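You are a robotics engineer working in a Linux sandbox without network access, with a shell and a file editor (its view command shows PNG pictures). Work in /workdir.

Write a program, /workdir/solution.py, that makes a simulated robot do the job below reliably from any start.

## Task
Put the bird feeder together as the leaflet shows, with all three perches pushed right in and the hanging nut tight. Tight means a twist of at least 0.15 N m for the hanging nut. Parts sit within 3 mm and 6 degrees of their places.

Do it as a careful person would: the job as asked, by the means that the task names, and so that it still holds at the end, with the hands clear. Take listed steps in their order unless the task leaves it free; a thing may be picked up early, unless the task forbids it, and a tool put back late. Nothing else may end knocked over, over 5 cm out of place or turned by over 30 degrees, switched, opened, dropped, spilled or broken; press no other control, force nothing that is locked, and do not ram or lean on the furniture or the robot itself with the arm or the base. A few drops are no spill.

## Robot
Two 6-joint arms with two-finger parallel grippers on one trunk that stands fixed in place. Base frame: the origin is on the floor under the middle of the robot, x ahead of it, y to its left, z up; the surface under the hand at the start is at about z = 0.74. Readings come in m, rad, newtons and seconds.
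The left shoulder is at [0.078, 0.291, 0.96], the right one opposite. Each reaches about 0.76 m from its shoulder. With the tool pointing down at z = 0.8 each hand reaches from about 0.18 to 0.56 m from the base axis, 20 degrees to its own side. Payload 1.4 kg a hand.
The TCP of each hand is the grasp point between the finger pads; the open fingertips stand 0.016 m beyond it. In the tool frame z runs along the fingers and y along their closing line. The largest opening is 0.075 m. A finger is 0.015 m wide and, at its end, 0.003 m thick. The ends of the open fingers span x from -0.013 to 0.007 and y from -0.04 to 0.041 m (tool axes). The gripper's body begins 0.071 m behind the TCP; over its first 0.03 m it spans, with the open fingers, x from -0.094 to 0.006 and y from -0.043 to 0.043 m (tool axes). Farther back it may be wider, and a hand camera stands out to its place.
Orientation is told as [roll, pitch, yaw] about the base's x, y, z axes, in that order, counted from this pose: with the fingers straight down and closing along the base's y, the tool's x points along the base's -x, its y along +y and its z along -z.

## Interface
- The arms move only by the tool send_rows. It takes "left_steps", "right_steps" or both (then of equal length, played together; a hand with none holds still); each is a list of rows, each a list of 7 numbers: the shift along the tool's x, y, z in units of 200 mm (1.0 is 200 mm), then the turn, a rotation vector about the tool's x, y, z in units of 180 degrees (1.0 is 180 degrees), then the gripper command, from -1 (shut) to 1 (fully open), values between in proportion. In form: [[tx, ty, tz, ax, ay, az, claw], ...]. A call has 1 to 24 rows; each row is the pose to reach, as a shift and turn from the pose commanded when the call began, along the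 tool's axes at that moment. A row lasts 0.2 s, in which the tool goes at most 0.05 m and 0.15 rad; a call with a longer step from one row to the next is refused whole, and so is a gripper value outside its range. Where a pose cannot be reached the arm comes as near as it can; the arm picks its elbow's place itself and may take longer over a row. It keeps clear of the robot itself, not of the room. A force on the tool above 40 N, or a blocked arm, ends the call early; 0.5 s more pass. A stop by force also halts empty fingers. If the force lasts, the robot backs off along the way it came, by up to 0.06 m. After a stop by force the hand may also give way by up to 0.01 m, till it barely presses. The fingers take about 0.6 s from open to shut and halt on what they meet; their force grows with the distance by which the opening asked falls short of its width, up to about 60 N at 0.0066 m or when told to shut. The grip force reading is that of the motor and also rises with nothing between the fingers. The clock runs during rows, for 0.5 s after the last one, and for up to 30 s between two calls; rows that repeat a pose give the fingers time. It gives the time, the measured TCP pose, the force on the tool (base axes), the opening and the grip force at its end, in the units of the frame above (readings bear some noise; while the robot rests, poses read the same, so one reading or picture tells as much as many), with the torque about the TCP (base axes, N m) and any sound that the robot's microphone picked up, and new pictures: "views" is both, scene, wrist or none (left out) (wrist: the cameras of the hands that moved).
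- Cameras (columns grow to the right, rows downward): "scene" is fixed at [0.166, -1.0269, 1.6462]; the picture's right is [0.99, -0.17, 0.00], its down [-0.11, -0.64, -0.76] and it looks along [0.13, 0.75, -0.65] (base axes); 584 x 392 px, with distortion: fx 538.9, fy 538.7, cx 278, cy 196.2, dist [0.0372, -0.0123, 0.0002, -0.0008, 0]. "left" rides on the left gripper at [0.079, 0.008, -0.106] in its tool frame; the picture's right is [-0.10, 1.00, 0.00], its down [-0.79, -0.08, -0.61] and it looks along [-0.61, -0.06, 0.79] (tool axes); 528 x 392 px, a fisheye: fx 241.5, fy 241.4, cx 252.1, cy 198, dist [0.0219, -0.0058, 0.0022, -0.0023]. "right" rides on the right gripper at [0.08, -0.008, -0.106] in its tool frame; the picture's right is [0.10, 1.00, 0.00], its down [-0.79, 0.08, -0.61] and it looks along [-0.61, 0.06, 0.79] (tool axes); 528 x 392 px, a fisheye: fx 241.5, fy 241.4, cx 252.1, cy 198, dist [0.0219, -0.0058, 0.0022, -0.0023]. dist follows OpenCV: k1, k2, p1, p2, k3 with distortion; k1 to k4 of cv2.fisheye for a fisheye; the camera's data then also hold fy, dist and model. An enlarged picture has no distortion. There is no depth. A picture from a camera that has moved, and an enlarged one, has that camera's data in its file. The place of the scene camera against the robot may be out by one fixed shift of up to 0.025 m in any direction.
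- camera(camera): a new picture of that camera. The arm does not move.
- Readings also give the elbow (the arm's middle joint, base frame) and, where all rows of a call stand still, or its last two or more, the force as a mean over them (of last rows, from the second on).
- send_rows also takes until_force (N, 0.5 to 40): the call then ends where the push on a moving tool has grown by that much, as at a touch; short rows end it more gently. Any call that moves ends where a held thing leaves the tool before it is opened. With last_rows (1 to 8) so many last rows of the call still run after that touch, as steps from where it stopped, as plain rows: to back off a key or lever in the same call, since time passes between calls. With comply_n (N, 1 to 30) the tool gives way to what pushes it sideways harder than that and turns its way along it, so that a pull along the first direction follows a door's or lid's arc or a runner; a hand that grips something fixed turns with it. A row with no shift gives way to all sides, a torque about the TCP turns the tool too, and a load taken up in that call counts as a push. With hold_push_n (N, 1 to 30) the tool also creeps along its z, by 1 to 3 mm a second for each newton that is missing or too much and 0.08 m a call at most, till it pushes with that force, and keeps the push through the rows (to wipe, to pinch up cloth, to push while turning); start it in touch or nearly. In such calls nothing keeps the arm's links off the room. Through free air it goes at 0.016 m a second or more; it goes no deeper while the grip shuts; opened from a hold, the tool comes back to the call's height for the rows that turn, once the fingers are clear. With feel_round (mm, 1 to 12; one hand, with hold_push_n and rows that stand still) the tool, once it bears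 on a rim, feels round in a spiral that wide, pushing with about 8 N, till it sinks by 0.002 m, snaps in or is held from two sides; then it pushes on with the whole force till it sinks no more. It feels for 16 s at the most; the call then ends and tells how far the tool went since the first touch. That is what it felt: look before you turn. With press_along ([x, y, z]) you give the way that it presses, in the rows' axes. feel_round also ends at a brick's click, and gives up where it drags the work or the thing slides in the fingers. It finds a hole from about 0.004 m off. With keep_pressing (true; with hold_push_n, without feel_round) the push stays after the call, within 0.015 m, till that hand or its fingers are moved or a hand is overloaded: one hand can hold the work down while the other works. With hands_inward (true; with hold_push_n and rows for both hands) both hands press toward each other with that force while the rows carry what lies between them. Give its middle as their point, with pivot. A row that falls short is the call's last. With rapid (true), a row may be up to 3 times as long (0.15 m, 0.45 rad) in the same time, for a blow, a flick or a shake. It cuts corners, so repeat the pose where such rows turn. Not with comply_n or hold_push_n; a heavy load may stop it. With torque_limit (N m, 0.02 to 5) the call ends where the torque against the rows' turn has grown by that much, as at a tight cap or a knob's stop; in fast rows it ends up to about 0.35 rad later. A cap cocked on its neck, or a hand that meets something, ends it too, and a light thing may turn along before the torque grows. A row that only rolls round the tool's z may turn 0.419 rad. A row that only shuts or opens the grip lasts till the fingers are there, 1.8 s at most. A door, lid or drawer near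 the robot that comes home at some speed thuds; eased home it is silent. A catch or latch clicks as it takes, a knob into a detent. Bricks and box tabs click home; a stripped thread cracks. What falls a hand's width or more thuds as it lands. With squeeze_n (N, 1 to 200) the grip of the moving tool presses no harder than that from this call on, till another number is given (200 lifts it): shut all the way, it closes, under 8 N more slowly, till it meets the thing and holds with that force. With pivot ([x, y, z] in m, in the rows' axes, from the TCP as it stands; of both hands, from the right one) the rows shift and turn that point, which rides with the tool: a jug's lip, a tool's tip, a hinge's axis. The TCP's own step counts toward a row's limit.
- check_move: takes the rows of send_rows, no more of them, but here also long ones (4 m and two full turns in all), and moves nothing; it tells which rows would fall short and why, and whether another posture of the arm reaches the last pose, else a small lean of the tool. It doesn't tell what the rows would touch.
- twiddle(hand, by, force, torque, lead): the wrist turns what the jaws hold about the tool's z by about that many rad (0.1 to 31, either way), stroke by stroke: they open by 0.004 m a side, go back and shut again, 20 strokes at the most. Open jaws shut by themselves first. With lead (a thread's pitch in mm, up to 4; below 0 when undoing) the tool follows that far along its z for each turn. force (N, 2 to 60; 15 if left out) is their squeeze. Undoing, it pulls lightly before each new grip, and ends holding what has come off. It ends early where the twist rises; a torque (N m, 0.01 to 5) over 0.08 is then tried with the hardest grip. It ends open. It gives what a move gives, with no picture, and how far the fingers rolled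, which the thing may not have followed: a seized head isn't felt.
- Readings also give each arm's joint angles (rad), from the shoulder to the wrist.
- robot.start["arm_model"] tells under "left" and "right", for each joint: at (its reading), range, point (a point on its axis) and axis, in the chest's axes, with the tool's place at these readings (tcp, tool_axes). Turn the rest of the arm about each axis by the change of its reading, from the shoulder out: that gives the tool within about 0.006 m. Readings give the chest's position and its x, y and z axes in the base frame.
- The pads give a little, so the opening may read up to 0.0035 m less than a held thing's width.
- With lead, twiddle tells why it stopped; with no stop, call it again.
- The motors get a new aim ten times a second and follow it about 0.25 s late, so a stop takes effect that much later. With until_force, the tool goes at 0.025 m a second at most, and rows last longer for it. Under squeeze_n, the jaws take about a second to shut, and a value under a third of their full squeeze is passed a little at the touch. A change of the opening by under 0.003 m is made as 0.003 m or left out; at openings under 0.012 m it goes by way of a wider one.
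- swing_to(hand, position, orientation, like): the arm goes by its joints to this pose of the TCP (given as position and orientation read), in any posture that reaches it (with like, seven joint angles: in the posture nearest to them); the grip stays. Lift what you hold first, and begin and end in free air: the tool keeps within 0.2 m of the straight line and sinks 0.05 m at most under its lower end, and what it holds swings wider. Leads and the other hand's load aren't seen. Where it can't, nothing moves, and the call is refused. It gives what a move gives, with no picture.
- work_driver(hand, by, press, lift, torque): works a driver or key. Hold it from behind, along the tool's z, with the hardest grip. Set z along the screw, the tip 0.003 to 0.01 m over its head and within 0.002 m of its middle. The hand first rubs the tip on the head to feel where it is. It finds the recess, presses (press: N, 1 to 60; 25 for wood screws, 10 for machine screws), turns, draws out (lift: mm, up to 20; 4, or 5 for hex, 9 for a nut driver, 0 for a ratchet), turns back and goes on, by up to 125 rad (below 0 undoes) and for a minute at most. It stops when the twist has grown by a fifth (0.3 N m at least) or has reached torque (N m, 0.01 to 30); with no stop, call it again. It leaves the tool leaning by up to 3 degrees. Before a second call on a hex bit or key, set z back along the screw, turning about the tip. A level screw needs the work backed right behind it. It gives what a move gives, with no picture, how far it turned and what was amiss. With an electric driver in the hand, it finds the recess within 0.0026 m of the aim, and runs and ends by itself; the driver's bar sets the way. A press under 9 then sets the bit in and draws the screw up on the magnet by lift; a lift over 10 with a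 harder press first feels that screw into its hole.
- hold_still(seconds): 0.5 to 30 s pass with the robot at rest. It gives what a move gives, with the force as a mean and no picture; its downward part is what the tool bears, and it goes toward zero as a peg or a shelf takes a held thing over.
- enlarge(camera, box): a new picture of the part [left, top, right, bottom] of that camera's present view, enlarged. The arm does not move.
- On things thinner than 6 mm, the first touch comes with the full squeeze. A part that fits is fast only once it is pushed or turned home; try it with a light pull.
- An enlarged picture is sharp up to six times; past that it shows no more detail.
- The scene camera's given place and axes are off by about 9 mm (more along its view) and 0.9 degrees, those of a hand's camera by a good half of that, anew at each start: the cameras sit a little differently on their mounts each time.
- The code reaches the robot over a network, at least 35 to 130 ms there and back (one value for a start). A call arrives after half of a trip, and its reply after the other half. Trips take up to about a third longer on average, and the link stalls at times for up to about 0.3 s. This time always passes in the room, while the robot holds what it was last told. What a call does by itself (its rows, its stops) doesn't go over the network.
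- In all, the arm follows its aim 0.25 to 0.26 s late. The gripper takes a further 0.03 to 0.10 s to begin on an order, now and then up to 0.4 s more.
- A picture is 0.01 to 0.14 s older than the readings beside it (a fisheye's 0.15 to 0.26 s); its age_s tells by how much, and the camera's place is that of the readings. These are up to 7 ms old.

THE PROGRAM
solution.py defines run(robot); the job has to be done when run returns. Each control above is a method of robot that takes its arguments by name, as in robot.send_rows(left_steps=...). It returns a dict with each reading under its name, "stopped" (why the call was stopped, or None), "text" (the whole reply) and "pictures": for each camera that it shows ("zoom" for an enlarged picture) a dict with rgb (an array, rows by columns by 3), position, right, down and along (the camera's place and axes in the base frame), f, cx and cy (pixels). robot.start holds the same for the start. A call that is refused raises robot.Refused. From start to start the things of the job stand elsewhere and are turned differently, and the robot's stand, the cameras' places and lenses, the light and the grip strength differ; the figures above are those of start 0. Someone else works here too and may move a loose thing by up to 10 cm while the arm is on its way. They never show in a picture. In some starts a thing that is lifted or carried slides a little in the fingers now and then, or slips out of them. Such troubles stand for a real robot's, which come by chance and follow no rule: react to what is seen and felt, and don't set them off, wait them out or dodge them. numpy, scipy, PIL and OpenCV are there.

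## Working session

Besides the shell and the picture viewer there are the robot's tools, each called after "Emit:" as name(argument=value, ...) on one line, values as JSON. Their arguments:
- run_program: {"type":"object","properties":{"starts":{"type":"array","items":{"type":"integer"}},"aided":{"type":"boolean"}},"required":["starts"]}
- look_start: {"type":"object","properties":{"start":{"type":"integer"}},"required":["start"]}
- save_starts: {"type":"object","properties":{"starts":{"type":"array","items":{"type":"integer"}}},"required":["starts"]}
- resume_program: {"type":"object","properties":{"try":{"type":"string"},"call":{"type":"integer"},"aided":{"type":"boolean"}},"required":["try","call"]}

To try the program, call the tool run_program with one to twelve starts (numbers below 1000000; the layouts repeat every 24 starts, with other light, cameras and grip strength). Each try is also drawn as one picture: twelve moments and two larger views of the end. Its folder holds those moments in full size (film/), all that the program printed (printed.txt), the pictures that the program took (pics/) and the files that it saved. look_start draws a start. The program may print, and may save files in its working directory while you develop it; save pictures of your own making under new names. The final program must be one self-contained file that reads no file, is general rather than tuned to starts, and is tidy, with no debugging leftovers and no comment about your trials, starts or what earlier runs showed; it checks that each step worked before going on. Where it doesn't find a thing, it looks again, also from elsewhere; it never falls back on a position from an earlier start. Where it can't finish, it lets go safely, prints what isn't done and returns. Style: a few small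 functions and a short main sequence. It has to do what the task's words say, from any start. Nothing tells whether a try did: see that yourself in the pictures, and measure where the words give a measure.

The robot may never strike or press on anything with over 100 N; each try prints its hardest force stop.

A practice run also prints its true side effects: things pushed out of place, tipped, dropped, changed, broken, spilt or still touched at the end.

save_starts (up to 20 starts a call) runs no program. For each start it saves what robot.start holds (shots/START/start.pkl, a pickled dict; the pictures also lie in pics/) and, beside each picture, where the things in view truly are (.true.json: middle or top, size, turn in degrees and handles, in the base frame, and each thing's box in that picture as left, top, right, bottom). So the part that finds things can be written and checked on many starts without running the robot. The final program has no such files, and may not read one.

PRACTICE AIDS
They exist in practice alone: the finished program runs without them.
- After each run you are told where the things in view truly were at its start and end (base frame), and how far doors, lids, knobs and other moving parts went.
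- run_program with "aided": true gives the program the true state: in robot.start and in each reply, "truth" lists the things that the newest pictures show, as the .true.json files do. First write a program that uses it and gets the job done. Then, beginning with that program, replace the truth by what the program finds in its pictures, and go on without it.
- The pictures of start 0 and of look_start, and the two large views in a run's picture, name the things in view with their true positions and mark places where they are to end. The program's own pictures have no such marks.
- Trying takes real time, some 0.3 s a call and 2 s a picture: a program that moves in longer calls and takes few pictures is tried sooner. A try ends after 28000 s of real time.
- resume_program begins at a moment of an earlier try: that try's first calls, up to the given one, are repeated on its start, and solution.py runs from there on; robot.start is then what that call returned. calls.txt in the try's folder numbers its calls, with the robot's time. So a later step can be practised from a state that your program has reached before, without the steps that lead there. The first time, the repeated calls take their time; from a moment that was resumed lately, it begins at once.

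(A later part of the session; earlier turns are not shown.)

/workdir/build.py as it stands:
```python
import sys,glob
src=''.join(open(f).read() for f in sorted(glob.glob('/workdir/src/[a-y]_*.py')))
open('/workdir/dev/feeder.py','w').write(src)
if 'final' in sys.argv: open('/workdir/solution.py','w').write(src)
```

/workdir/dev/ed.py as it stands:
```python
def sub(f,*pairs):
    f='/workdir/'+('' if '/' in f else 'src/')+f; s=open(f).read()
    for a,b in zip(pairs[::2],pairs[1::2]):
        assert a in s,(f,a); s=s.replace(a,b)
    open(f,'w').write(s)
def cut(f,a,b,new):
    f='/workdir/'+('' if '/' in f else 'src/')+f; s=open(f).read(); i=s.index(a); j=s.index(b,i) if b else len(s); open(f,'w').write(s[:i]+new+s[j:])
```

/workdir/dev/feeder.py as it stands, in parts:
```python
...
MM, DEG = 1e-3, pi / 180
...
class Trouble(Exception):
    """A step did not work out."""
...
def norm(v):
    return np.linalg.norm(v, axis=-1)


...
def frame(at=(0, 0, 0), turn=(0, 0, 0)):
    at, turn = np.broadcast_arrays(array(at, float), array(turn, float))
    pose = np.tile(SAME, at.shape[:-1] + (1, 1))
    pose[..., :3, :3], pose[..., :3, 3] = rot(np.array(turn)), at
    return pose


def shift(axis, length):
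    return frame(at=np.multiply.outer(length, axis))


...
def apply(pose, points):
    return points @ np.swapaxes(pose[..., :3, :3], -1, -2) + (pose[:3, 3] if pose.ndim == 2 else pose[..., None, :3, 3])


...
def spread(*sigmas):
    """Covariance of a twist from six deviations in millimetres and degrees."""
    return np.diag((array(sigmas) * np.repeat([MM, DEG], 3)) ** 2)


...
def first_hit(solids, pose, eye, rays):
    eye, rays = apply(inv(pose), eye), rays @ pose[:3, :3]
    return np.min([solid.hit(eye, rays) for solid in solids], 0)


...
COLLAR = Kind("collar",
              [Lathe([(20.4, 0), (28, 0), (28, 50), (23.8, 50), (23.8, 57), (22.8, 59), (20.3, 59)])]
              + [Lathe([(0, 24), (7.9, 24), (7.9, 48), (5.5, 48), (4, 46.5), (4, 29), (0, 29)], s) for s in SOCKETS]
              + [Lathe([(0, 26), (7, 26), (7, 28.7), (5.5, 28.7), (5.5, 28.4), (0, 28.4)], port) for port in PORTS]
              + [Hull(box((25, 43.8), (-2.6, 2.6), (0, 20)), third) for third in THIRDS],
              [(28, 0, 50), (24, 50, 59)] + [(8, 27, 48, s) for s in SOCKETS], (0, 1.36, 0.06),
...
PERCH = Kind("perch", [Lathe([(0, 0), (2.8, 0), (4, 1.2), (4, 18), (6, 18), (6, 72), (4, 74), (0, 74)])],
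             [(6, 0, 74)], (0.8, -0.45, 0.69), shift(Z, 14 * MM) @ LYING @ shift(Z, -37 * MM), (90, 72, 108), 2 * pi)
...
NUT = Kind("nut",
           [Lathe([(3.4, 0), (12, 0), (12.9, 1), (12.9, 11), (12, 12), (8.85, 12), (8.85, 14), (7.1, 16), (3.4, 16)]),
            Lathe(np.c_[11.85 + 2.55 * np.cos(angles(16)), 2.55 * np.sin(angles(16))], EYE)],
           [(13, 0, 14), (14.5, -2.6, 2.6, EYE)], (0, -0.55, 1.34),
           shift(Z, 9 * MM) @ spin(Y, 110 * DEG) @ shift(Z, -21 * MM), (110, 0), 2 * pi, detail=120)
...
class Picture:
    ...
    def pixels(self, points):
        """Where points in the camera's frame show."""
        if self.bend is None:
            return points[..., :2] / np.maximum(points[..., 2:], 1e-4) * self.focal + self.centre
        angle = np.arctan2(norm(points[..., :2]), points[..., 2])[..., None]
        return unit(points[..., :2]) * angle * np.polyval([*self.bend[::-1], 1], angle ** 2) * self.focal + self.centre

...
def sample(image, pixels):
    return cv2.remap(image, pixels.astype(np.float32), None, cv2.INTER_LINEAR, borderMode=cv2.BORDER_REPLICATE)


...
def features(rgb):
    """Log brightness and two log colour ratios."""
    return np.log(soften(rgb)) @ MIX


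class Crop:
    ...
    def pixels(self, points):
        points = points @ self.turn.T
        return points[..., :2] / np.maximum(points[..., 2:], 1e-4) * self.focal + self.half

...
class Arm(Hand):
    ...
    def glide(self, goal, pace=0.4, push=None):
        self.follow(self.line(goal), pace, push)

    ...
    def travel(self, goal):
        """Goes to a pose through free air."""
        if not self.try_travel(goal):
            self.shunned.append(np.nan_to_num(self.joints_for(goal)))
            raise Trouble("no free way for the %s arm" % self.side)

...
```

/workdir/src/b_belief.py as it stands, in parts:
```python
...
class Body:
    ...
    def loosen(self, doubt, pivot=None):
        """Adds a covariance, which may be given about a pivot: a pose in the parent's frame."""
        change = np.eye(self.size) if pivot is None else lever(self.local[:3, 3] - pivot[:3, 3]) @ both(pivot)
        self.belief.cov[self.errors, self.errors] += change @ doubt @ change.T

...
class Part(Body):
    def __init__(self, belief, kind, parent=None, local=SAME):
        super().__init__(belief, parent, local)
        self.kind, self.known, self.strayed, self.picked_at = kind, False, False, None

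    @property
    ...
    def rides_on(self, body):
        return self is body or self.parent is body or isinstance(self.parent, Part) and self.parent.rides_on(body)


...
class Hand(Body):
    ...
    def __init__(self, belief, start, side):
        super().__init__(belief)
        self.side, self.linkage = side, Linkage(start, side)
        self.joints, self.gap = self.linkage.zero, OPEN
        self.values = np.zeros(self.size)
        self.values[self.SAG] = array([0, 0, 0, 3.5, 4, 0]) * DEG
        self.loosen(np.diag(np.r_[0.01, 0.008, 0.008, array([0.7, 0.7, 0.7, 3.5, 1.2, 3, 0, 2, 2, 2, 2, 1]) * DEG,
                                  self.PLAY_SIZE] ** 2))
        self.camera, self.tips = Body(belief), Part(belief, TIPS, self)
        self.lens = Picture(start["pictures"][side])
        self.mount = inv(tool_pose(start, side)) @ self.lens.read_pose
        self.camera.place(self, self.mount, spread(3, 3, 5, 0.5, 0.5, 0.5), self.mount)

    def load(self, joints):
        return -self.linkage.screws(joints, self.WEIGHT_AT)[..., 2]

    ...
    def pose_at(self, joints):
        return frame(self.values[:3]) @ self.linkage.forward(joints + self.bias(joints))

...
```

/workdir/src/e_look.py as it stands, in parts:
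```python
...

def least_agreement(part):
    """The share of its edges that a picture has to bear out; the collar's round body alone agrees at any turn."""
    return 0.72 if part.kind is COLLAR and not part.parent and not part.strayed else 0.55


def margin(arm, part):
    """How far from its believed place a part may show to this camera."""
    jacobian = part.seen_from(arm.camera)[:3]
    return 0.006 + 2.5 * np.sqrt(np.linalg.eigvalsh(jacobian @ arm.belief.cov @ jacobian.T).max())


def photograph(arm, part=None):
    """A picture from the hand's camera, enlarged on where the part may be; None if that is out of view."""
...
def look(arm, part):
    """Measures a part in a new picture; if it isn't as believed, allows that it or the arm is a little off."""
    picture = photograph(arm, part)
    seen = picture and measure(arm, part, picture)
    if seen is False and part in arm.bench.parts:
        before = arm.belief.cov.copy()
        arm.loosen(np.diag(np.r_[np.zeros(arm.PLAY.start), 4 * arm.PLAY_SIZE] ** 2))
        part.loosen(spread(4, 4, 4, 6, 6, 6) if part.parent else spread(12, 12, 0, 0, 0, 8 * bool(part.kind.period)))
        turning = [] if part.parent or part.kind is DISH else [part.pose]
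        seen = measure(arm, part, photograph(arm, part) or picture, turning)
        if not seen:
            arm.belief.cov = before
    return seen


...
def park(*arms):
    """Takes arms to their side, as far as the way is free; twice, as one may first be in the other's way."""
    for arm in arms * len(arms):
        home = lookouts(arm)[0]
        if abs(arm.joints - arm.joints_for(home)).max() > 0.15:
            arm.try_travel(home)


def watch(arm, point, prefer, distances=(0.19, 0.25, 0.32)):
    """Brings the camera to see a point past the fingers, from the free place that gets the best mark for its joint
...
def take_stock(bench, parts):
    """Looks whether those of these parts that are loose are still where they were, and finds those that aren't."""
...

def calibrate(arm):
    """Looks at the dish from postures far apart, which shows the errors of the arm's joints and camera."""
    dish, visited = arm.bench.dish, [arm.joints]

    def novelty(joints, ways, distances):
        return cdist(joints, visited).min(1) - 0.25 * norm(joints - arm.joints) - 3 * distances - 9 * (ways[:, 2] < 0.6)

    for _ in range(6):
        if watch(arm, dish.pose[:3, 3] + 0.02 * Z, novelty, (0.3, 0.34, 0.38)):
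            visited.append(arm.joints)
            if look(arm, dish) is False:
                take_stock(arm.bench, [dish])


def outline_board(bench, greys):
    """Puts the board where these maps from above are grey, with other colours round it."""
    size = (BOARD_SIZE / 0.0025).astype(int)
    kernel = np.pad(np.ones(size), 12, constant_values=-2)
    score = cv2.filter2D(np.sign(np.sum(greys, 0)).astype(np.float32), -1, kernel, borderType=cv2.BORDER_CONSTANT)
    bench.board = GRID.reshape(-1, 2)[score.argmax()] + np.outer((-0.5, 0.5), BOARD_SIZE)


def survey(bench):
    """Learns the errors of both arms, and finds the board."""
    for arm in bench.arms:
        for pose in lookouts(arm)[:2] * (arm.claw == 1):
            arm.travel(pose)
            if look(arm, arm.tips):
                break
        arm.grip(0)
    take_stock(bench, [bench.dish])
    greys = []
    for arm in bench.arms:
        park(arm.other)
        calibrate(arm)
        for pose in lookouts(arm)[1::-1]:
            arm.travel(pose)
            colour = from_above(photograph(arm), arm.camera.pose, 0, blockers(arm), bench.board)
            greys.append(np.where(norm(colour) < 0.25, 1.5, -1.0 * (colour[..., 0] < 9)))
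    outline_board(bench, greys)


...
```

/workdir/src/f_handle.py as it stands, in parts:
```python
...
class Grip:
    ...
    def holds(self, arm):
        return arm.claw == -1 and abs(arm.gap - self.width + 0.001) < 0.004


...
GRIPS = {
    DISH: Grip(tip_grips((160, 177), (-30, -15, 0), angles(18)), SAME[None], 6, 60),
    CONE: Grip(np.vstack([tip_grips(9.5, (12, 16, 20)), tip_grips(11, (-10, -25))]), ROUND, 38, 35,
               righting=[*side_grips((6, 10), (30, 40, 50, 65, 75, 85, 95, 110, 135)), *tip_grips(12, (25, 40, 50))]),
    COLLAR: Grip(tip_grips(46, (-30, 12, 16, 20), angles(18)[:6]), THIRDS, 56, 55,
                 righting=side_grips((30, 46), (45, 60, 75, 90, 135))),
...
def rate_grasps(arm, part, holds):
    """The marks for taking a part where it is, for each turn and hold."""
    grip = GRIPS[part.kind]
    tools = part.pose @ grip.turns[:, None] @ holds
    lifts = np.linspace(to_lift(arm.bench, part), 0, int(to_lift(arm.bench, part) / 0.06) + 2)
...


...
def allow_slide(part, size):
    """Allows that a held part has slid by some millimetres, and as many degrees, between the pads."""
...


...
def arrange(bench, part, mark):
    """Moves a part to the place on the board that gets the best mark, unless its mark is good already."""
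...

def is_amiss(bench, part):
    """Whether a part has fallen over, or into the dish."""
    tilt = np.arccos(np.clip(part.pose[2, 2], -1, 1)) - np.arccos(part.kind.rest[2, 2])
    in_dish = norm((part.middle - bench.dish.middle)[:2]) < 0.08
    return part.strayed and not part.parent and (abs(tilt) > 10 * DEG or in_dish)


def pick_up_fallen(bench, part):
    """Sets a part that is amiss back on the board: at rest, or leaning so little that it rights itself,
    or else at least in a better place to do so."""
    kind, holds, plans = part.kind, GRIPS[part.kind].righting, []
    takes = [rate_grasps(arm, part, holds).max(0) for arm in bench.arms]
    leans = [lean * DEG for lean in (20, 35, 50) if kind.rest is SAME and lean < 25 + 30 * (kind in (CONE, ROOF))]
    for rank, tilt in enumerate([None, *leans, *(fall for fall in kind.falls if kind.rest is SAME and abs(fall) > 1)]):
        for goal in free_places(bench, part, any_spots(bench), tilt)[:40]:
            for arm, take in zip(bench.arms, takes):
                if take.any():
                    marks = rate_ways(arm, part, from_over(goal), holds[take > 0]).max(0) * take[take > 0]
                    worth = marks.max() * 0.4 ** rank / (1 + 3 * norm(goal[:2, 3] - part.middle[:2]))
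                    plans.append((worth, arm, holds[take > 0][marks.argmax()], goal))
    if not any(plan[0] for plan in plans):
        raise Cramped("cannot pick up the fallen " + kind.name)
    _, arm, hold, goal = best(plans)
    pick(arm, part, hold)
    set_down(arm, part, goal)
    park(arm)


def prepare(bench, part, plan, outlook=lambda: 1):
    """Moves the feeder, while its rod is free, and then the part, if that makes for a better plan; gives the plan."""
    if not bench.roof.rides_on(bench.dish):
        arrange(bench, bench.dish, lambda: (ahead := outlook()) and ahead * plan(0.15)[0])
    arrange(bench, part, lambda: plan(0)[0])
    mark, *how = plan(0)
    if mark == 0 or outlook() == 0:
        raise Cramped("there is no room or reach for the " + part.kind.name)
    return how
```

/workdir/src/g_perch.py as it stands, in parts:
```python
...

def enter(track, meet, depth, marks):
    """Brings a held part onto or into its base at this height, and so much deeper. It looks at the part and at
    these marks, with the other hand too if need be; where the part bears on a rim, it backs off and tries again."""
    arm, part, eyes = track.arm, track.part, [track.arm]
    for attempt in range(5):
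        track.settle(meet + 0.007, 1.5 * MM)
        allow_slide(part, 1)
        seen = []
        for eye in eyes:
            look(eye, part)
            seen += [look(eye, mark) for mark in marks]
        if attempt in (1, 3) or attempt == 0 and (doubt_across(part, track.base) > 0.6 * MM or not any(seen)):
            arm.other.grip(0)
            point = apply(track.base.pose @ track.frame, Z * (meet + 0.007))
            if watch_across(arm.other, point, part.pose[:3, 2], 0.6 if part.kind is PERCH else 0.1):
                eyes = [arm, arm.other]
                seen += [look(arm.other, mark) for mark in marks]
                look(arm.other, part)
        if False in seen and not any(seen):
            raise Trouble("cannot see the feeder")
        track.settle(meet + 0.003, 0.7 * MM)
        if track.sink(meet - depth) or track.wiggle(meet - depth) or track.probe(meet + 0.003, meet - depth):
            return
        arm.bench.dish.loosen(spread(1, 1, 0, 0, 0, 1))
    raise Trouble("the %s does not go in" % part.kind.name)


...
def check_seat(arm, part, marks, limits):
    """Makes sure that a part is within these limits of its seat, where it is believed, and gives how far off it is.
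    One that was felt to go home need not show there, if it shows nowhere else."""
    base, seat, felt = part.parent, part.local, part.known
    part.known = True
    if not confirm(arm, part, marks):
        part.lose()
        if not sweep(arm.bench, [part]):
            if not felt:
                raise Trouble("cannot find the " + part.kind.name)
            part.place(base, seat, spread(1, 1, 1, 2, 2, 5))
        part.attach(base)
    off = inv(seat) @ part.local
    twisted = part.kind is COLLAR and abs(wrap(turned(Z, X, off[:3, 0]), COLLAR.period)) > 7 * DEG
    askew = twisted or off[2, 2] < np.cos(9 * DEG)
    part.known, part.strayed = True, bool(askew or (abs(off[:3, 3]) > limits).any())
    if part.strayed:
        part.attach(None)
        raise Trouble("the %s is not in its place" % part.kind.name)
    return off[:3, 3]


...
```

```bash
cd /workdir && python3 - <<'EOF'
import sys; sys.path.insert(0,'dev')
from ed import *
sub('b_belief.py',
'''        self.kind, self.known, self.strayed, self.picked_at = kind, False, False, None
''','''        self.kind, self.picked_at = kind, None
        self.known = self.strayed = self.seated = False
''',
'''        self.loosen(np.diag(np.r_[0.01, 0.008, 0.008, array([0.7, 0.7, 0.7, 3.5, 1.2, 3, 0, 2, 2, 2, 2, 1]) * DEG,
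                                  self.PLAY_SIZE] ** 2))
''','''        self.forget()
''',
'''    def load(self, joints):
''','''    def forget(self):
        """Doubts all that has been learnt of the arm's errors."""
        self.loosen(np.diag(np.r_[0.01, 0.008, 0.008, array([0.7, 0.7, 0.7, 3.5, 1.2, 3, 0, 2, 2, 2, 2, 1]) * DEG,
                                  self.PLAY_SIZE] ** 2))

    def allow_play(self):
        """Allows that the arm is a good deal off in its present posture."""
        self.loosen(np.diag(np.r_[np.zeros(self.PLAY.start), 5 * self.PLAY_SIZE] ** 2))

    def load(self, joints):
''')
cut('e_look.py','def least_agreement','def margin','''def least_agreement(arm, part):
    """The share of its edges that a picture has to bear out. The collar's round body alone agrees at any turn,
    and a perch in the hand fits falsely where it shows against the wooden table."""
    strict = part.kind is COLLAR and not part.parent and not part.strayed or part.kind is PERCH and part.parent is arm
    return 0.72 if strict else 0.55


''')
sub('e_look.py','least_agreement(part)','least_agreement(arm, part)',
'''    """Measures a part in a new picture; if it isn't as believed, allows that it or the arm is a little off."""''',
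'''    """Measures a part in a new picture. If it isn't as believed, allows that the arm is a little off,
    and the part too unless it is seated."""''',
'''        arm.loosen(np.diag(np.r_[np.zeros(arm.PLAY.start), 4 * arm.PLAY_SIZE] ** 2))
        part.loosen(spread(4, 4, 4, 6, 6, 6) if part.parent else spread(12, 12, 0, 0, 0, 8 * bool(part.kind.period)))
''','''        doubt = spread(4, 4, 4, 6, 6, 6) if part.parent else spread(12, 12, 0, 0, 0, 8 * bool(part.kind.period))
        part.loosen(doubt * (not part.seated))
        arm.allow_play()
''')
cut('e_look.py','def calibrate','def outline_board','''def calibrate(arm):
    """Looks at the dish from postures far apart, which shows the errors of the arm's joints and camera.
    Gives for each look the arm, its joint angles, and the dish's pose in the camera's frame."""
    dish, visited, sightings = arm.bench.dish, [arm.joints], []

    def novelty(joints, ways, distances):
        return cdist(joints, visited).min(1) - 0.25 * norm(joints - arm.joints) - 3 * distances - 9 * (ways[:, 2] < 0.6)

    for _ in range(6):
        if watch(arm, dish.pose[:3, 3] + 0.02 * Z, novelty, (0.3, 0.34, 0.38)):
            visited.append(arm.joints)
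            if seen := look(arm, dish):
                sightings.append((arm, arm.joints, inv(arm.camera.pose) @ dish.pose))
            elif seen is False:
                take_stock(arm.bench, [dish])
    return sightings


def has_moved(dish, arm, joints, sighting):
    """Whether the dish no longer shows as it did from this posture."""
    park(arm.other)
    arm.travel(arm.pose_at(joints))
    dish.loosen(spread(10, 10, 0, 0, 0, 0))
    seen = look(arm, dish)
    return not seen or norm((arm.pose_at(joints) @ arm.camera.local @ sighting - dish.pose)[:2, 3]) > 6 * MM


''')
sub('e_look.py','''    """Learns the errors of both arms, and finds the board."""''','''    """Learns the errors of both arms, by a dish that has to stand still meanwhile, and finds the board."""''',
'''    greys = []
    for arm in bench.arms:
        park(arm.other)
        calibrate(arm)
''','''    bench.dish.loosen(spread(10, 10, 0, 0, 0, 0))
    greys, sightings = [], []
    for arm in bench.arms:
        park(arm.other)
        sightings += calibrate(arm)
''',
'''    outline_board(bench, greys)

''','''    if not sightings or has_moved(bench.dish, *sightings[0]):
        for arm in bench.arms:
            arm.forget()
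        raise Trouble("the dish was moved during the survey")
    outline_board(bench, greys)
    park(*bench.arms)

''')
sub('g_perch.py','''def enter(track, meet, depth, marks):
    """Brings a held part onto or into its base at this height, and so much deeper. It looks at the part and at
    these marks, with the other hand too if need be; where the part bears on a rim, it backs off and tries again."""
''','''def tenon_shows(arm, perch):
    """Whether the tenon of a held perch is not hidden by a green socket."""
    allow_slide(perch, 1)
    look(arm, perch)
    picture, pose = photograph(arm, perch), inv(arm.camera.pose) @ perch.pose
    side = np.arctan2(*inv(pose)[1::-1, 3]) + np.linspace(-0.6, 0.6, 5)
    points = apply(pose, array([(4.1 * np.cos(a), 4.1 * np.sin(a), z) for a in side for z in range(2, 10)]) * MM)
    for solids, at in [(PERCH.solids, perch.pose), *arm.solids()]:
        points = points[first_hit(solids, inv(arm.camera.pose) @ at, np.zeros(3), points) > 1]
    return len(points) > 4 and np.median(sample(features(picture.rgb), picture.pixels(points[None]))[0, :, 1]) < 0.25


def enter(track, meet, depth, marks):
    """Brings a held part onto or into its base at this height, and so much deeper. It looks at the part and at
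    these marks, with the other hand too if need be; where the part bears on a rim or goes past its socket,
    it backs off and tries again."""
''','''                eyes = [arm, arm.other]
''','''                eyes = [arm, arm.other]
                arm.other.allow_play()
''','''            return
        arm.bench.dish.loosen(spread(1, 1, 0, 0, 0, 1))
''','''            if part.kind is not PERCH or not tenon_shows(arm, part):
                return
            arm.glide(shift(part.pose[:3, 2], meet + 0.007 - track.height) @ arm.pose, 0.25)
            allow_slide(part, 3)
            arm.allow_play()
        arm.bench.dish.loosen(spread(1, 1, 0, 0, 0, 1))
''',
'''                raise Trouble("cannot find the " + part.kind.name)
            part.place''','''                raise Trouble("cannot find the " + part.kind.name)
            print("not sure: the %s was felt to go home, but does not show there" % part.kind.name)
            part.place''',
'''        raise Trouble("the %s is not in its place" % part.kind.name)
    return''','''        raise Trouble("the %s is not in its place" % part.kind.name)
    part.seated = part.kind not in (PERCH, NUT)
    return''')
sub('f_handle.py','''def is_amiss(bench, part):''','''def make_room(bench, part, holds):
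    """Moves away what keeps both hands from taking a part by one of these holds."""
    def mark():
        return max(rate_grasps(arm, part, holds).max() for arm in bench.arms)

    for other in sorted(bench.parts, key=lambda other: norm((other.middle - part.middle)[:2])):
        if other is part or other.parent or other is bench.dish and bench.roof.rides_on(other) or mark() > 0:
            continue
        here, other.local = other.local, shift(Z, -1) @ other.local
        helps = mark() > 0
        other.local = here
        if helps:
            arrange(bench, other, mark)


def is_amiss(bench, part):''',
'''    kind, holds, plans = part.kind, GRIPS[part.kind].righting, []
''','''    kind, holds, plans = part.kind, GRIPS[part.kind].righting, []
    make_room(bench, part, holds)
''',
'''    if not bench.roof.rides_on(bench.dish):
        arrange(bench, bench.dish''','''    make_room(bench, part, GRIPS[part.kind].poses)
    if not bench.roof.rides_on(bench.dish):
        arrange(bench, bench.dish''')
EOF
python3 build.py && python3 dev/lint.py; cat dev/fake.py | head -80
```

```text
once ['run']
big measure 32
undefined set() 2166 lines
"a kinematic stand-in: perfect perception, for the planning"
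import sys; sys.path.insert(0,'/workdir/dev')
from harness import *
class Fake:
    class Refused(Exception): pass
    def __init__(s,n):
        s.start=pickle.load(open(f'/workdir/shots/{n}/start.pkl','rb')); s.T={h:tool_pose(s.start,h) for h in('left','right')}; s.r=dict(s.start,stopped=None,text='',pictures={}); s.n=0; s.turns=0
    def send_rows(s,**k):
        for h in s.T:
            if h+'_steps' in k:
                R=array(k[h+'_steps']); P=frame(R[:,:3]*.2,R[:,3:6]*pi); d=twist_between(np.r_[SAME[None],P[:-1]],P)
                assert len(R)<=24 and norm(d[:,:3]).max()<.05 and norm(d[:,3:]).max()<.15,(len(R),d)
                arm=getattr(G.bench,h); s.T[h]=s.T[h]@P[-1]
                s.r[h+'_position']=s.T[h][:3,3]; s.r[h+'_orientation']=Rotation.from_matrix(s.T[h][:3,:3]@FINGERS_DOWN[:3,:3]).as_euler('xyz')
                if R[-1,6]>-1: s.r[h+'_finger_gap']=(R[-1,6]+1)/2*.075
                elif 'squeeze_n' in k:
                    near=[p for p in G.bench.parts if p.known and G.bench.distance(apply(arm.pose,Z[None]*.01),[q for q in G.bench.parts if q is not p],False)[0]<.002]
                    p=min(near,key=lambda p:p.kind.radius,default=None)
                    s.r[h+'_finger_gap']=0 if p is None else .005 if p.kind is NUT and p.parent is G.bench.dish else GRIPS[p.kind].width
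                s.turns+='torque_limit' in k; s.r['stopped']='torque' if 'torque_limit' in k and s.turns>20 else None
        return s.r
TILT={}
def truths(n):
    T={}
    for f in sorted(glob.glob(f'/workdir/shots/{n}/pics/*.true.json')):
        d=json.load(open(f)); d=d if isinstance(d,list) else d.get('things',d)
        for t in d: T.setdefault(t['name'].split()[-1],{})[tuple(t['centre'])]=t.get('yaw',0); TILT[t['name'].split()[-1]]=t.get('tilt',0)
    return T
def setup(n,seed=0):
    G.n=0; b=G.bench=Bench(Spy(Fake(n))); T=truths(n); dice=np.random.default_rng(n+100*seed); perch=sorted(T['perch'],key=lambda c:-c[1])
    for a in b.arms:
        a.friction=np.full(6,1e-9); a.values[a.OFFSETS]=dice.normal(0,1,6)*array([.5,.5,.5,3,1,2.5])*DEG; a.read(tool_pose(b.robot.start,a.side))
    for p in b.parts:
        c=perch[b.perches.index(p)] if p.kind is PERCH else list(T[p.kind.name])[0]; yaw=T[p.kind.name][c]*DEG
        p.rest(c[0],c[1],{PERCH:pi,NUT:yaw-pi/2}.get(p.kind,yaw),1)
    b.board=array([perch[0][0]+.069,perch[0][1]+.172])+np.outer((-.5,.5),BOARD_SIZE); b.calibrated=True
    for p in b.parts:
        if p.kind.rest is SAME and TILT[p.kind.name]>3:
            m=p.middle; p.local=frame((*m[:2],TABLE),Z*(pi if m[0]<b.board.mean(0)[0] else 0))@p.kind.lying(TILT[p.kind.name]*DEG); p.strayed=True
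    if seed:
        d=array([dice.uniform(-.022,.004),dice.uniform(-.015,.015),0]); b.board=b.board+d[:2]
        for p in b.parts: p.local=frame(d)@p.local
        for p in b.perches: p.local=frame(Z*dice.uniform(-.0035,.001))@p.local@shift(Z,.037)@spin(Y,dice.normal(0,1.5)*DEG)@shift(Z,-.037)
    for p,c in zip(b.perches,b.cradles): c.local=p.pose; c.known=True
    if seed and dice.uniform()<.6:
        p=[b.cone,b.collar,b.tube,b.roof,b.nut][dice.integers(5)]; s=spot_of(p.pose,p.kind)
        g=free_places(b,p,s+np.c_[dice.uniform(-.07,.07,(50,2)),dice.uniform(-1,1,50)])
        if len(g) and not p.strayed: p.local=g[0]
    b.belief.cov*=1e-2; return b
notes=[]
def wrapf(name,fmt):
    f=getattr(F,name)
    def g(*a,**k):
        t=time.time(); r=f(*a,**k); s=fmt(a,r,time.time()-t)
        if s: notes.append(s)
        return r
    setattr(F,name,g)
wrapf('set_down',lambda a,r,t:'[%s>%.2f,%.2f]'%(a[1].kind.name[:4],*a[1].pose[:2,3]))
wrapf('prepare',lambda a,r,t:'%s:%s%.2f%s'%(a[1].kind.name[:3],r[0].side[0].upper(),a[2](0)[0],'(%ds)'%t if t>20 else ''))
F.FEEDER_WEIGHT=0; F.look=lambda arm,part:True; F.find_lugs=lambda arm:None; F.follow_feeder=lambda arm:0.; F.print=lambda s:notes.append('!!'+s); G.moves=False; G.quiet=True
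def job(n,seed=0):
    b=setup(n,seed); notes.clear(); t=time.time()
    for step,part in F.steps(b)[:int(os.environ.get('STEPS',12))]:
        b.slack=0.
        for b.good in (.15,.15,.3):
            try:
                F.free_hands(b); [F.pick_up_fallen(b,p) for p in b.parts*3 if is_amiss(b,p)]; notes.extend(['turn:%.2f'%F.plan_turning(b)[0]] if step is F.tighten else []); dump(b,f'/tmp/fk_{n}.pkl'); getattr(F,step.__name__)(b,part); break
            except Trouble as e: b.slack+=.0015*isinstance(e,Cramped); notes.append('!!%s(%s)'%(e,traceback.extract_tb(e.__traceback__)[-3:][0].name))
        else: break
    else:
        try: F.free_hands(b)
        except Trouble as e: notes.append('!!end %s'%e)
    print(n,' '.join(notes),'| %d calls %ds'%(G.n,time.time()-t),flush=True)
if __name__=='__main__':
    for n in sys.argv[1:]: job(int(n)%24,int(n)//24)
```

```bash
cd /workdir; ls; wc -l src/*.py; diff -rq src keep/src_v1; cat dev/fake.py | head -120
```

```text
__pycache__
build.py
dev
keep
last.sh
mont.py
ov.py
pics
pv.py
runs
shots
solution.py
src
start0
sum.sh
   292 src/a_geometry.py
   244 src/b_belief.py
   231 src/c_vision.py
   328 src/d_arm.py
   367 src/e_look.py
   326 src/f_handle.py
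   305 src/g_perch.py
    72 src/h_job.py
  2165 total
Files src/b_belief.py and keep/src_v1/b_belief.py differ
Files src/e_look.py and keep/src_v1/e_look.py differ
Files src/f_handle.py and keep/src_v1/f_handle.py differ
Files src/g_perch.py and keep/src_v1/g_perch.py differ
"a kinematic stand-in: perfect perception, for the planning"
import sys; sys.path.insert(0,'/workdir/dev')
from harness import *
class Fake:
    class Refused(Exception): pass
    def __init__(s,n):
        s.start=pickle.load(open(f'/workdir/shots/{n}/start.pkl','rb')); s.T={h:tool_pose(s.start,h) for h in('left','right')}; s.r=dict(s.start,stopped=None,text='',pictures={}); s.n=0; s.turns=0
    def send_rows(s,**k):
        for h in s.T:
            if h+'_steps' in k:
                R=array(k[h+'_steps']); P=frame(R[:,:3]*.2,R[:,3:6]*pi); d=twist_between(np.r_[SAME[None],P[:-1]],P)
                assert len(R)<=24 and norm(d[:,:3]).max()<.05 and norm(d[:,3:]).max()<.15,(len(R),d)
                arm=getattr(G.bench,h); s.T[h]=s.T[h]@P[-1]
                s.r[h+'_position']=s.T[h][:3,3]; s.r[h+'_orientation']=Rotation.from_matrix(s.T[h][:3,:3]@FINGERS_DOWN[:3,:3]).as_euler('xyz')
                if R[-1,6]>-1: s.r[h+'_finger_gap']=(R[-1,6]+1)/2*.075
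                elif 'squeeze_n' in k:
                    near=[p for p in G.bench.parts if p.known and G.bench.distance(apply(arm.pose,Z[None]*.01),[q for q in G.bench.parts if q is not p],False)[0]<.002]
                    p=min(near,key=lambda p:p.kind.radius,default=None)
                    s.r[h+'_finger_gap']=0 if p is None else .005 if p.kind is NUT and p.parent is G.bench.dish else GRIPS[p.kind].width
                s.turns+='torque_limit' in k; s.r['stopped']='torque' if 'torque_limit' in k and s.turns>20 else None
        return s.r
TILT={}
def truths(n):
    T={}
    for f in sorted(glob.glob(f'/workdir/shots/{n}/pics/*.true.json')):
        d=json.load(open(f)); d=d if isinstance(d,list) else d.get('things',d)
        for t in d: T.setdefault(t['name'].split()[-1],{})[tuple(t['centre'])]=t.get('yaw',0); TILT[t['name'].split()[-1]]=t.get('tilt',0)
    return T
def setup(n,seed=0):
    G.n=0; b=G.bench=Bench(Spy(Fake(n))); T=truths(n); dice=np.random.default_rng(n+100*seed); perch=sorted(T['perch'],key=lambda c:-c[1])
    for a in b.arms:
        a.friction=np.full(6,1e-9); a.values[a.OFFSETS]=dice.normal(0,1,6)*array([.5,.5,.5,3,1,2.5])*DEG; a.read(tool_pose(b.robot.start,a.side))
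    for p in b.parts:
        c=perch[b.perches.index(p)] if p.kind is PERCH else list(T[p.kind.name])[0]; yaw=T[p.kind.name][c]*DEG
        p.rest(c[0],c[1],{PERCH:pi,NUT:yaw-pi/2}.get(p.kind,yaw),1)
    b.board=array([perch[0][0]+.069,perch[0][1]+.172])+np.outer((-.5,.5),BOARD_SIZE); b.calibrated=True
    for p in b.parts:
        if p.kind.rest is SAME and TILT[p.kind.name]>3:
            m=p.middle; p.local=frame((*m[:2],TABLE),Z*(pi if m[0]<b.board.mean(0)[0] else 0))@p.kind.lying(TILT[p.kind.name]*DEG); p.strayed=True
    if seed:
        d=array([dice.uniform(-.022,.004),dice.uniform(-.015,.015),0]); b.board=b.board+d[:2]
        for p in b.parts: p.local=frame(d)@p.local
        for p in b.perches: p.local=frame(Z*dice.uniform(-.0035,.001))@p.local@shift(Z,.037)@spin(Y,dice.normal(0,1.5)*DEG)@shift(Z,-.037)
    for p,c in zip(b.perches,b.cradles): c.local=p.pose; c.known=True
    if seed and dice.uniform()<.6:
        p=[b.cone,b.collar,b.tube,b.roof,b.nut][dice.integers(5)]; s=spot_of(p.pose,p.kind)
        g=free_places(b,p,s+np.c_[dice.uniform(-.07,.07,(50,2)),dice.uniform(-1,1,50)])
        if len(g) and not p.strayed: p.local=g[0]
    b.belief.cov*=1e-2; return b
notes=[]
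def wrapf(name,fmt):
    f=getattr(F,name)
    def g(*a,**k):
        t=time.time(); r=f(*a,**k); s=fmt(a,r,time.time()-t)
        if s: notes.append(s)
        return r
    setattr(F,name,g)
wrapf('set_down',lambda a,r,t:'[%s>%.2f,%.2f]'%(a[1].kind.name[:4],*a[1].pose[:2,3]))
wrapf('prepare',lambda a,r,t:'%s:%s%.2f%s'%(a[1].kind.name[:3],r[0].side[0].upper(),a[2](0)[0],'(%ds)'%t if t>20 else ''))
F.FEEDER_WEIGHT=0; F.look=lambda arm,part:True; F.find_lugs=lambda arm:None; F.follow_feeder=lambda arm:0.; F.print=lambda s:notes.append('!!'+s); G.moves=False; G.quiet=True
def job(n,seed=0):
    b=setup(n,seed); notes.clear(); t=time.time()
    for step,part in F.steps(b)[:int(os.environ.get('STEPS',12))]:
        b.slack=0.
        for b.good in (.15,.15,.3):
            try:
                F.free_hands(b); [F.pick_up_fallen(b,p) for p in b.parts*3 if is_amiss(b,p)]; notes.extend(['turn:%.2f'%F.plan_turning(b)[0]] if step is F.tighten else []); dump(b,f'/tmp/fk_{n}.pkl'); getattr(F,step.__name__)(b,part); break
            except Trouble as e: b.slack+=.0015*isinstance(e,Cramped); notes.append('!!%s(%s)'%(e,traceback.extract_tb(e.__traceback__)[-3:][0].name))
        else: break
    else:
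        try: F.free_hands(b)
        except Trouble as e: notes.append('!!end %s'%e)
    print(n,' '.join(notes),'| %d calls %ds'%(G.n,time.time()-t),flush=True)
if __name__=='__main__':
    for n in sys.argv[1:]: job(int(n)%24,int(n)//24)
```

```bash
cd /workdir; cat dev/full.py; cat dev/wrapper.py; cat sum.sh
```

```text
import sys; sys.path.insert(0,'/workdir/dev')
from harness import *
import harness
def truth(b):
    if not G.truth: return
    b.robot.camera(camera='scene'); T=G.truth; d=next((t for t in T if t['name']=='feeder dish'),None)
    if d: log('   truth',[(t['name'].split()[-1][:4],round(1e3*float(np.hypot(*np.subtract(t['centre'],d['centre'])[:2])),1),round(1e3*t['foot_top_z'][0]-749),t.get('tilt')) for t in T if np.hypot(*np.subtract(t['centre'],d['centre'])[:2])<.08 and 'board' not in t['name']])
def trace(name,fmt=lambda *a:''):
    f=getattr(F,name)
    def g(*a,**k):
        log('>',name,fmt(*a)); return f(*a,**k)
    g.__name__=name; setattr(F,name,g)
trace('set_down',lambda a,p,g:'%s %s %s'%(a.side,p.kind.name,np.reshape(g,(-1,4,4))[0,:3,2:].T.round(2).tolist())); trace('grasp',lambda a,p,h:'%s %s'%(a.side,p.kind.name)); trace('enter'); trace('sweep',lambda b,w:[p.kind.name for p in w if not p.known]); trace('let_go'); trace('examine',lambda b,p:p.kind.name); trace('try_place',lambda a,p,x:'%s %s %s'%(a.side,p.kind.name,x) ); trace('pick_up_fallen',lambda b,p:'%s %s %s'%(p.kind.name,p.middle.round(3).tolist(),p.pose[:3,2])); trace('watch_across'); trace('confirm'); trace('push_home'); trace('tighten')
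_tg=F.Arm.glide
def tglide(self,goal,*a):
    _tg(self,goal,*a); t=G.track
    if t: d=twist_between(SAME,inv(t.base.pose@t.frame)@t.part.pose)*U; d[:2]=(t.frame[:3,:3]@np.r_[d[:2],0])[[0,2] if abs(t.frame[2,2])<.5 else [0,1]]; log('   sink want %.1f'%(1e3*(inv(t.base.pose@t.frame)@goal@t.part.local)[2,3]),d.round(1),G.reply[self.side+'_force'])
F.Arm.glide=tglide; G.track=None
_sink=F.Track.sink
def sink(self,stop):
    d=twist_between(SAME,inv(self.base.pose@self.frame)@self.part.pose)*U; log('   sink from',d.round(1),'doubt %.2f'%(1e3*doubt_across(self.part,self.base)))
    G.track=self
    try: r=_sink(self,stop)
    finally: G.track=None
    if not r: log('   sink failed')
    return r
F.Track.sink=sink
_home=F.is_home
def home(a,p,s):
    r=_home(a,p,s); log('   perch out %.1f'%(1e3*norm(p.local[:2,3])-30)); return r
F.is_home=home
_prep=F.prepare
def prep(b,part,plan,*a):
    t=time.time(); r=_prep(b,part,plan,*a); log('> plan',part.kind.name,r[0].side,'%.2f'%plan(0)[0],'%ds'%(time.time()-t)); return r
F.prepare=prep
_send=F.Arm.send
def send(self,aims,loaded,**k):
    r=_send(self,aims,loaded,**k); f=G.reply[self.side+'_force']
    if r or norm(f)>14: log('   force',self.side[0],f,G.reply[self.side+'_wrist_torque'])
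    return r
F.Arm.send=send
_grip=F.Arm.grip
def grip(self,gap,*a):
    _grip(self,gap,*a)
    if a: log('   grip',self.side[0],self.gap,G.reply[self.side+'_force'])
F.Arm.grip=grip
def say(*s):
    s=' '.join(map(str,s))
    log('!!',s); print(G.n,s)
    e=sys.exc_info()[2]
    if e: log('   at',[(x.name,x.lineno) for x in traceback.extract_tb(e) if 'feeder' in x.filename])
F.print=say; G.moves=False
_att=F.attempt
def att(action,b,*a):
    if a:
        mark('s%d'%G.step)
        if G.chaos: G.chaos()
    r=_att(action,b,*a); truth(b); return r
F.attempt=att
def job(b,first,last):
    if first<0: F.attempt(F.survey,b); F.attempt(F.find_parts,b); report(b)
    for G.step,(step,part) in list(enumerate(F.steps(b)))[max(first,0):last]:
        if not F.attempt(F.do_step,b,step,part): say('not done: '+part.kind.name); break
    F.attempt(F.free_hands,b); mark('end')
def main(robot,ck=None,last=None):
    t=time.time(); b=begin(robot,ck and glob.glob('/workdir/runs/%s*/ck_s%d.pkl'%ck)[0]); guarded(job,b,ck[1] if ck else -1,last); log('END %ds'%(time.time()-t),{k:(v[0],int(v[1])) for k,v in G.cost.items()},'cpu %d'%time.process_time())
trace('find_lugs')
_wig=F.Track.wiggle
def wig(self,stop):
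    log('   wiggle'); return _wig(self,stop)
F.Track.wiggle=wig
def spoil_collar():
    init=F.Track.__init__
    def f(self,arm,part,*a):
        init(self,arm,part,*a)
        if part.kind is COLLAR: self.frame=self.frame@spin(Z,3*DEG)
    F.Track.__init__=f
_seat=F.check_seat
def seat(a,p,*k):
    r=_seat(a,p,*k); log('   seat',p.kind.name,(r*1e3).round(1)); return r
F.check_seat=seat
_probe=F.Track.probe
def probe(self,*a):
    log('   probe'); r=_probe(self,*a); log('   probe',r,(self.aside[:3,3]*1e3).round(1)); return r
F.Track.probe=probe
def where(b,part):
    if not G.truth: return
    b.robot.camera(camera='scene'); T=[t for t in G.truth if t['name'].split()[-1]==part.kind.name]
    if T: t=min(T,key=lambda t:norm(t['centre']-part.middle)); log('   TRUE',t['name'],t['centre'],t.get('tilt'),'believed',part.known,part.middle.round(3).tolist(),'tilt %.0f'%(np.arccos(part.pose[2,2].clip(-1,1))/DEG))
G.drop=None; G.chaos=None
_send2=F.Arm.send
def send2(self,aims,loaded,**k):
    j=G.drop(self,aims) if G.drop and self.held else None
    if j is not None and j is not False:
        G.drop=None; j=len(aims)//2 if j is True else j; part=next(p for p in self.held if p.parent is self); gripped=self.gripped; self.gripped=0
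        if j: _send2(self,aims[:j],True)
        log('!! injected drop',part.kind.name,'from dish',((part.middle-G.bench.dish.pose[:3,3])*1e3).round())
        self.claw=min(1,2*(self.gap+.006)/OPEN-1); _send2(self,(aims[j:]+aims[-1:]*3)[:3],True); self.claw=-1; self.gripped=gripped
        try: return _send2(self,[self.aim]*4,True)
        finally: where(G.bench,part)
    return _send2(self,aims,loaded,**k)
F.Arm.send=send2
def near_dish(r,skip=0.0):
    "drops the part once it is within r of the dish's axis and has gone skip further"
    gone=[0.0]
    def f(arm,aims):
        part=next(p for p in arm.held if p.parent is arm)
        if part.kind is DISH or part.picked_at is None: return None
        P=apply(arm.pose_at(array([arm.joints]+list(aims)))@part.local,part.kind.middle[None])[:,0]
        for j in range(1,len(P)):
            if gone[0] or norm((P[j]-G.bench.dish.middle)[:2])<r:
                gone[0]+=1e-6+norm(P[j]-P[j-1])
                if gone[0]>skip: return j
    return f
def chaos(seed,steps=range(8)):
    def arm_it():
        d=np.random.default_rng(seed*100+G.step); G.drop=near_dish(d.uniform(.02,.13),d.choice([0,0,d.uniform(0,.06)])) if G.step in steps else None
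    G.chaos=arm_it
_ff=F.follow_feeder
def ff(arm):
    t=time.time(); r=_ff(arm); log('   dragged %.1f  %.1fs'%(r/DEG,time.time()-t)); return r
F.follow_feeder=ff
def chaos2(seed):
    steps=((0,1,2,7),(3,5,6,7),(0,1,4,6))[seed%3]
    def arm_it():
        d=np.random.default_rng(seed*100+G.step); G.drop=near_dish(d.uniform(.015,.10),d.choice([0,0,d.uniform(0,.06),d.uniform(0,.12)])) if G.step in steps else None
    G.chaos=arm_it
def rel_error(b):
    "believed minus true place of a held perch against the dish, mm"
    T=G.truth or []; d=next((t for t in T if t['name']=='feeder dish'),None)
    for p in b.perches:
        if isinstance(p.parent,F.Arm) and norm((p.middle-b.dish.middle)[:2])<.12:
            t=min((t for t in T if t['name']=='perch'),key=lambda t:norm(t['centre']-p.middle),default=None)
            if d and t and norm(t['centre']-p.middle)<.03:
                log('      ERR rel',(1e3*((p.middle-b.dish.middle)-(array(t['centre'])-d['centre']))).round(1),'collar',(twist_between(SAME,b.collar.local)*U).round(1),'doubt %.2f'%(1e3*doubt_across(p,b.collar)))
_look=F.look
def look_(arm,part):
    r=_look(arm,part); rel_error(arm.bench); return r
F.look=look_
import sys; sys.path.insert(0,'/workdir/dev')
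import full
def run(robot): full.main(robot)
#!/bin/bash
# sum.sh RUNPREFIX : the steps and troubles of a run
for p in "$@"; do for d in /workdir/runs/$p*; do echo "== $(basename $d)"; grep -E '!!|at \[|perch out|> plan|set_down|sweep \[.[a-z]|REFUSED|reply|END|Error|check_not|force|sink failed' $d/log.txt | grep -v "None \['stops so far" | awk '{$2=""; k=$3 $4 $5 $6 $7; if(k!=p || $3!="reply")print; p=k}' | cut -c1-${W:-150} | head -${N:-45}; grep truth $d/log.txt | tail -1 | cut -c1-330; done; done
```

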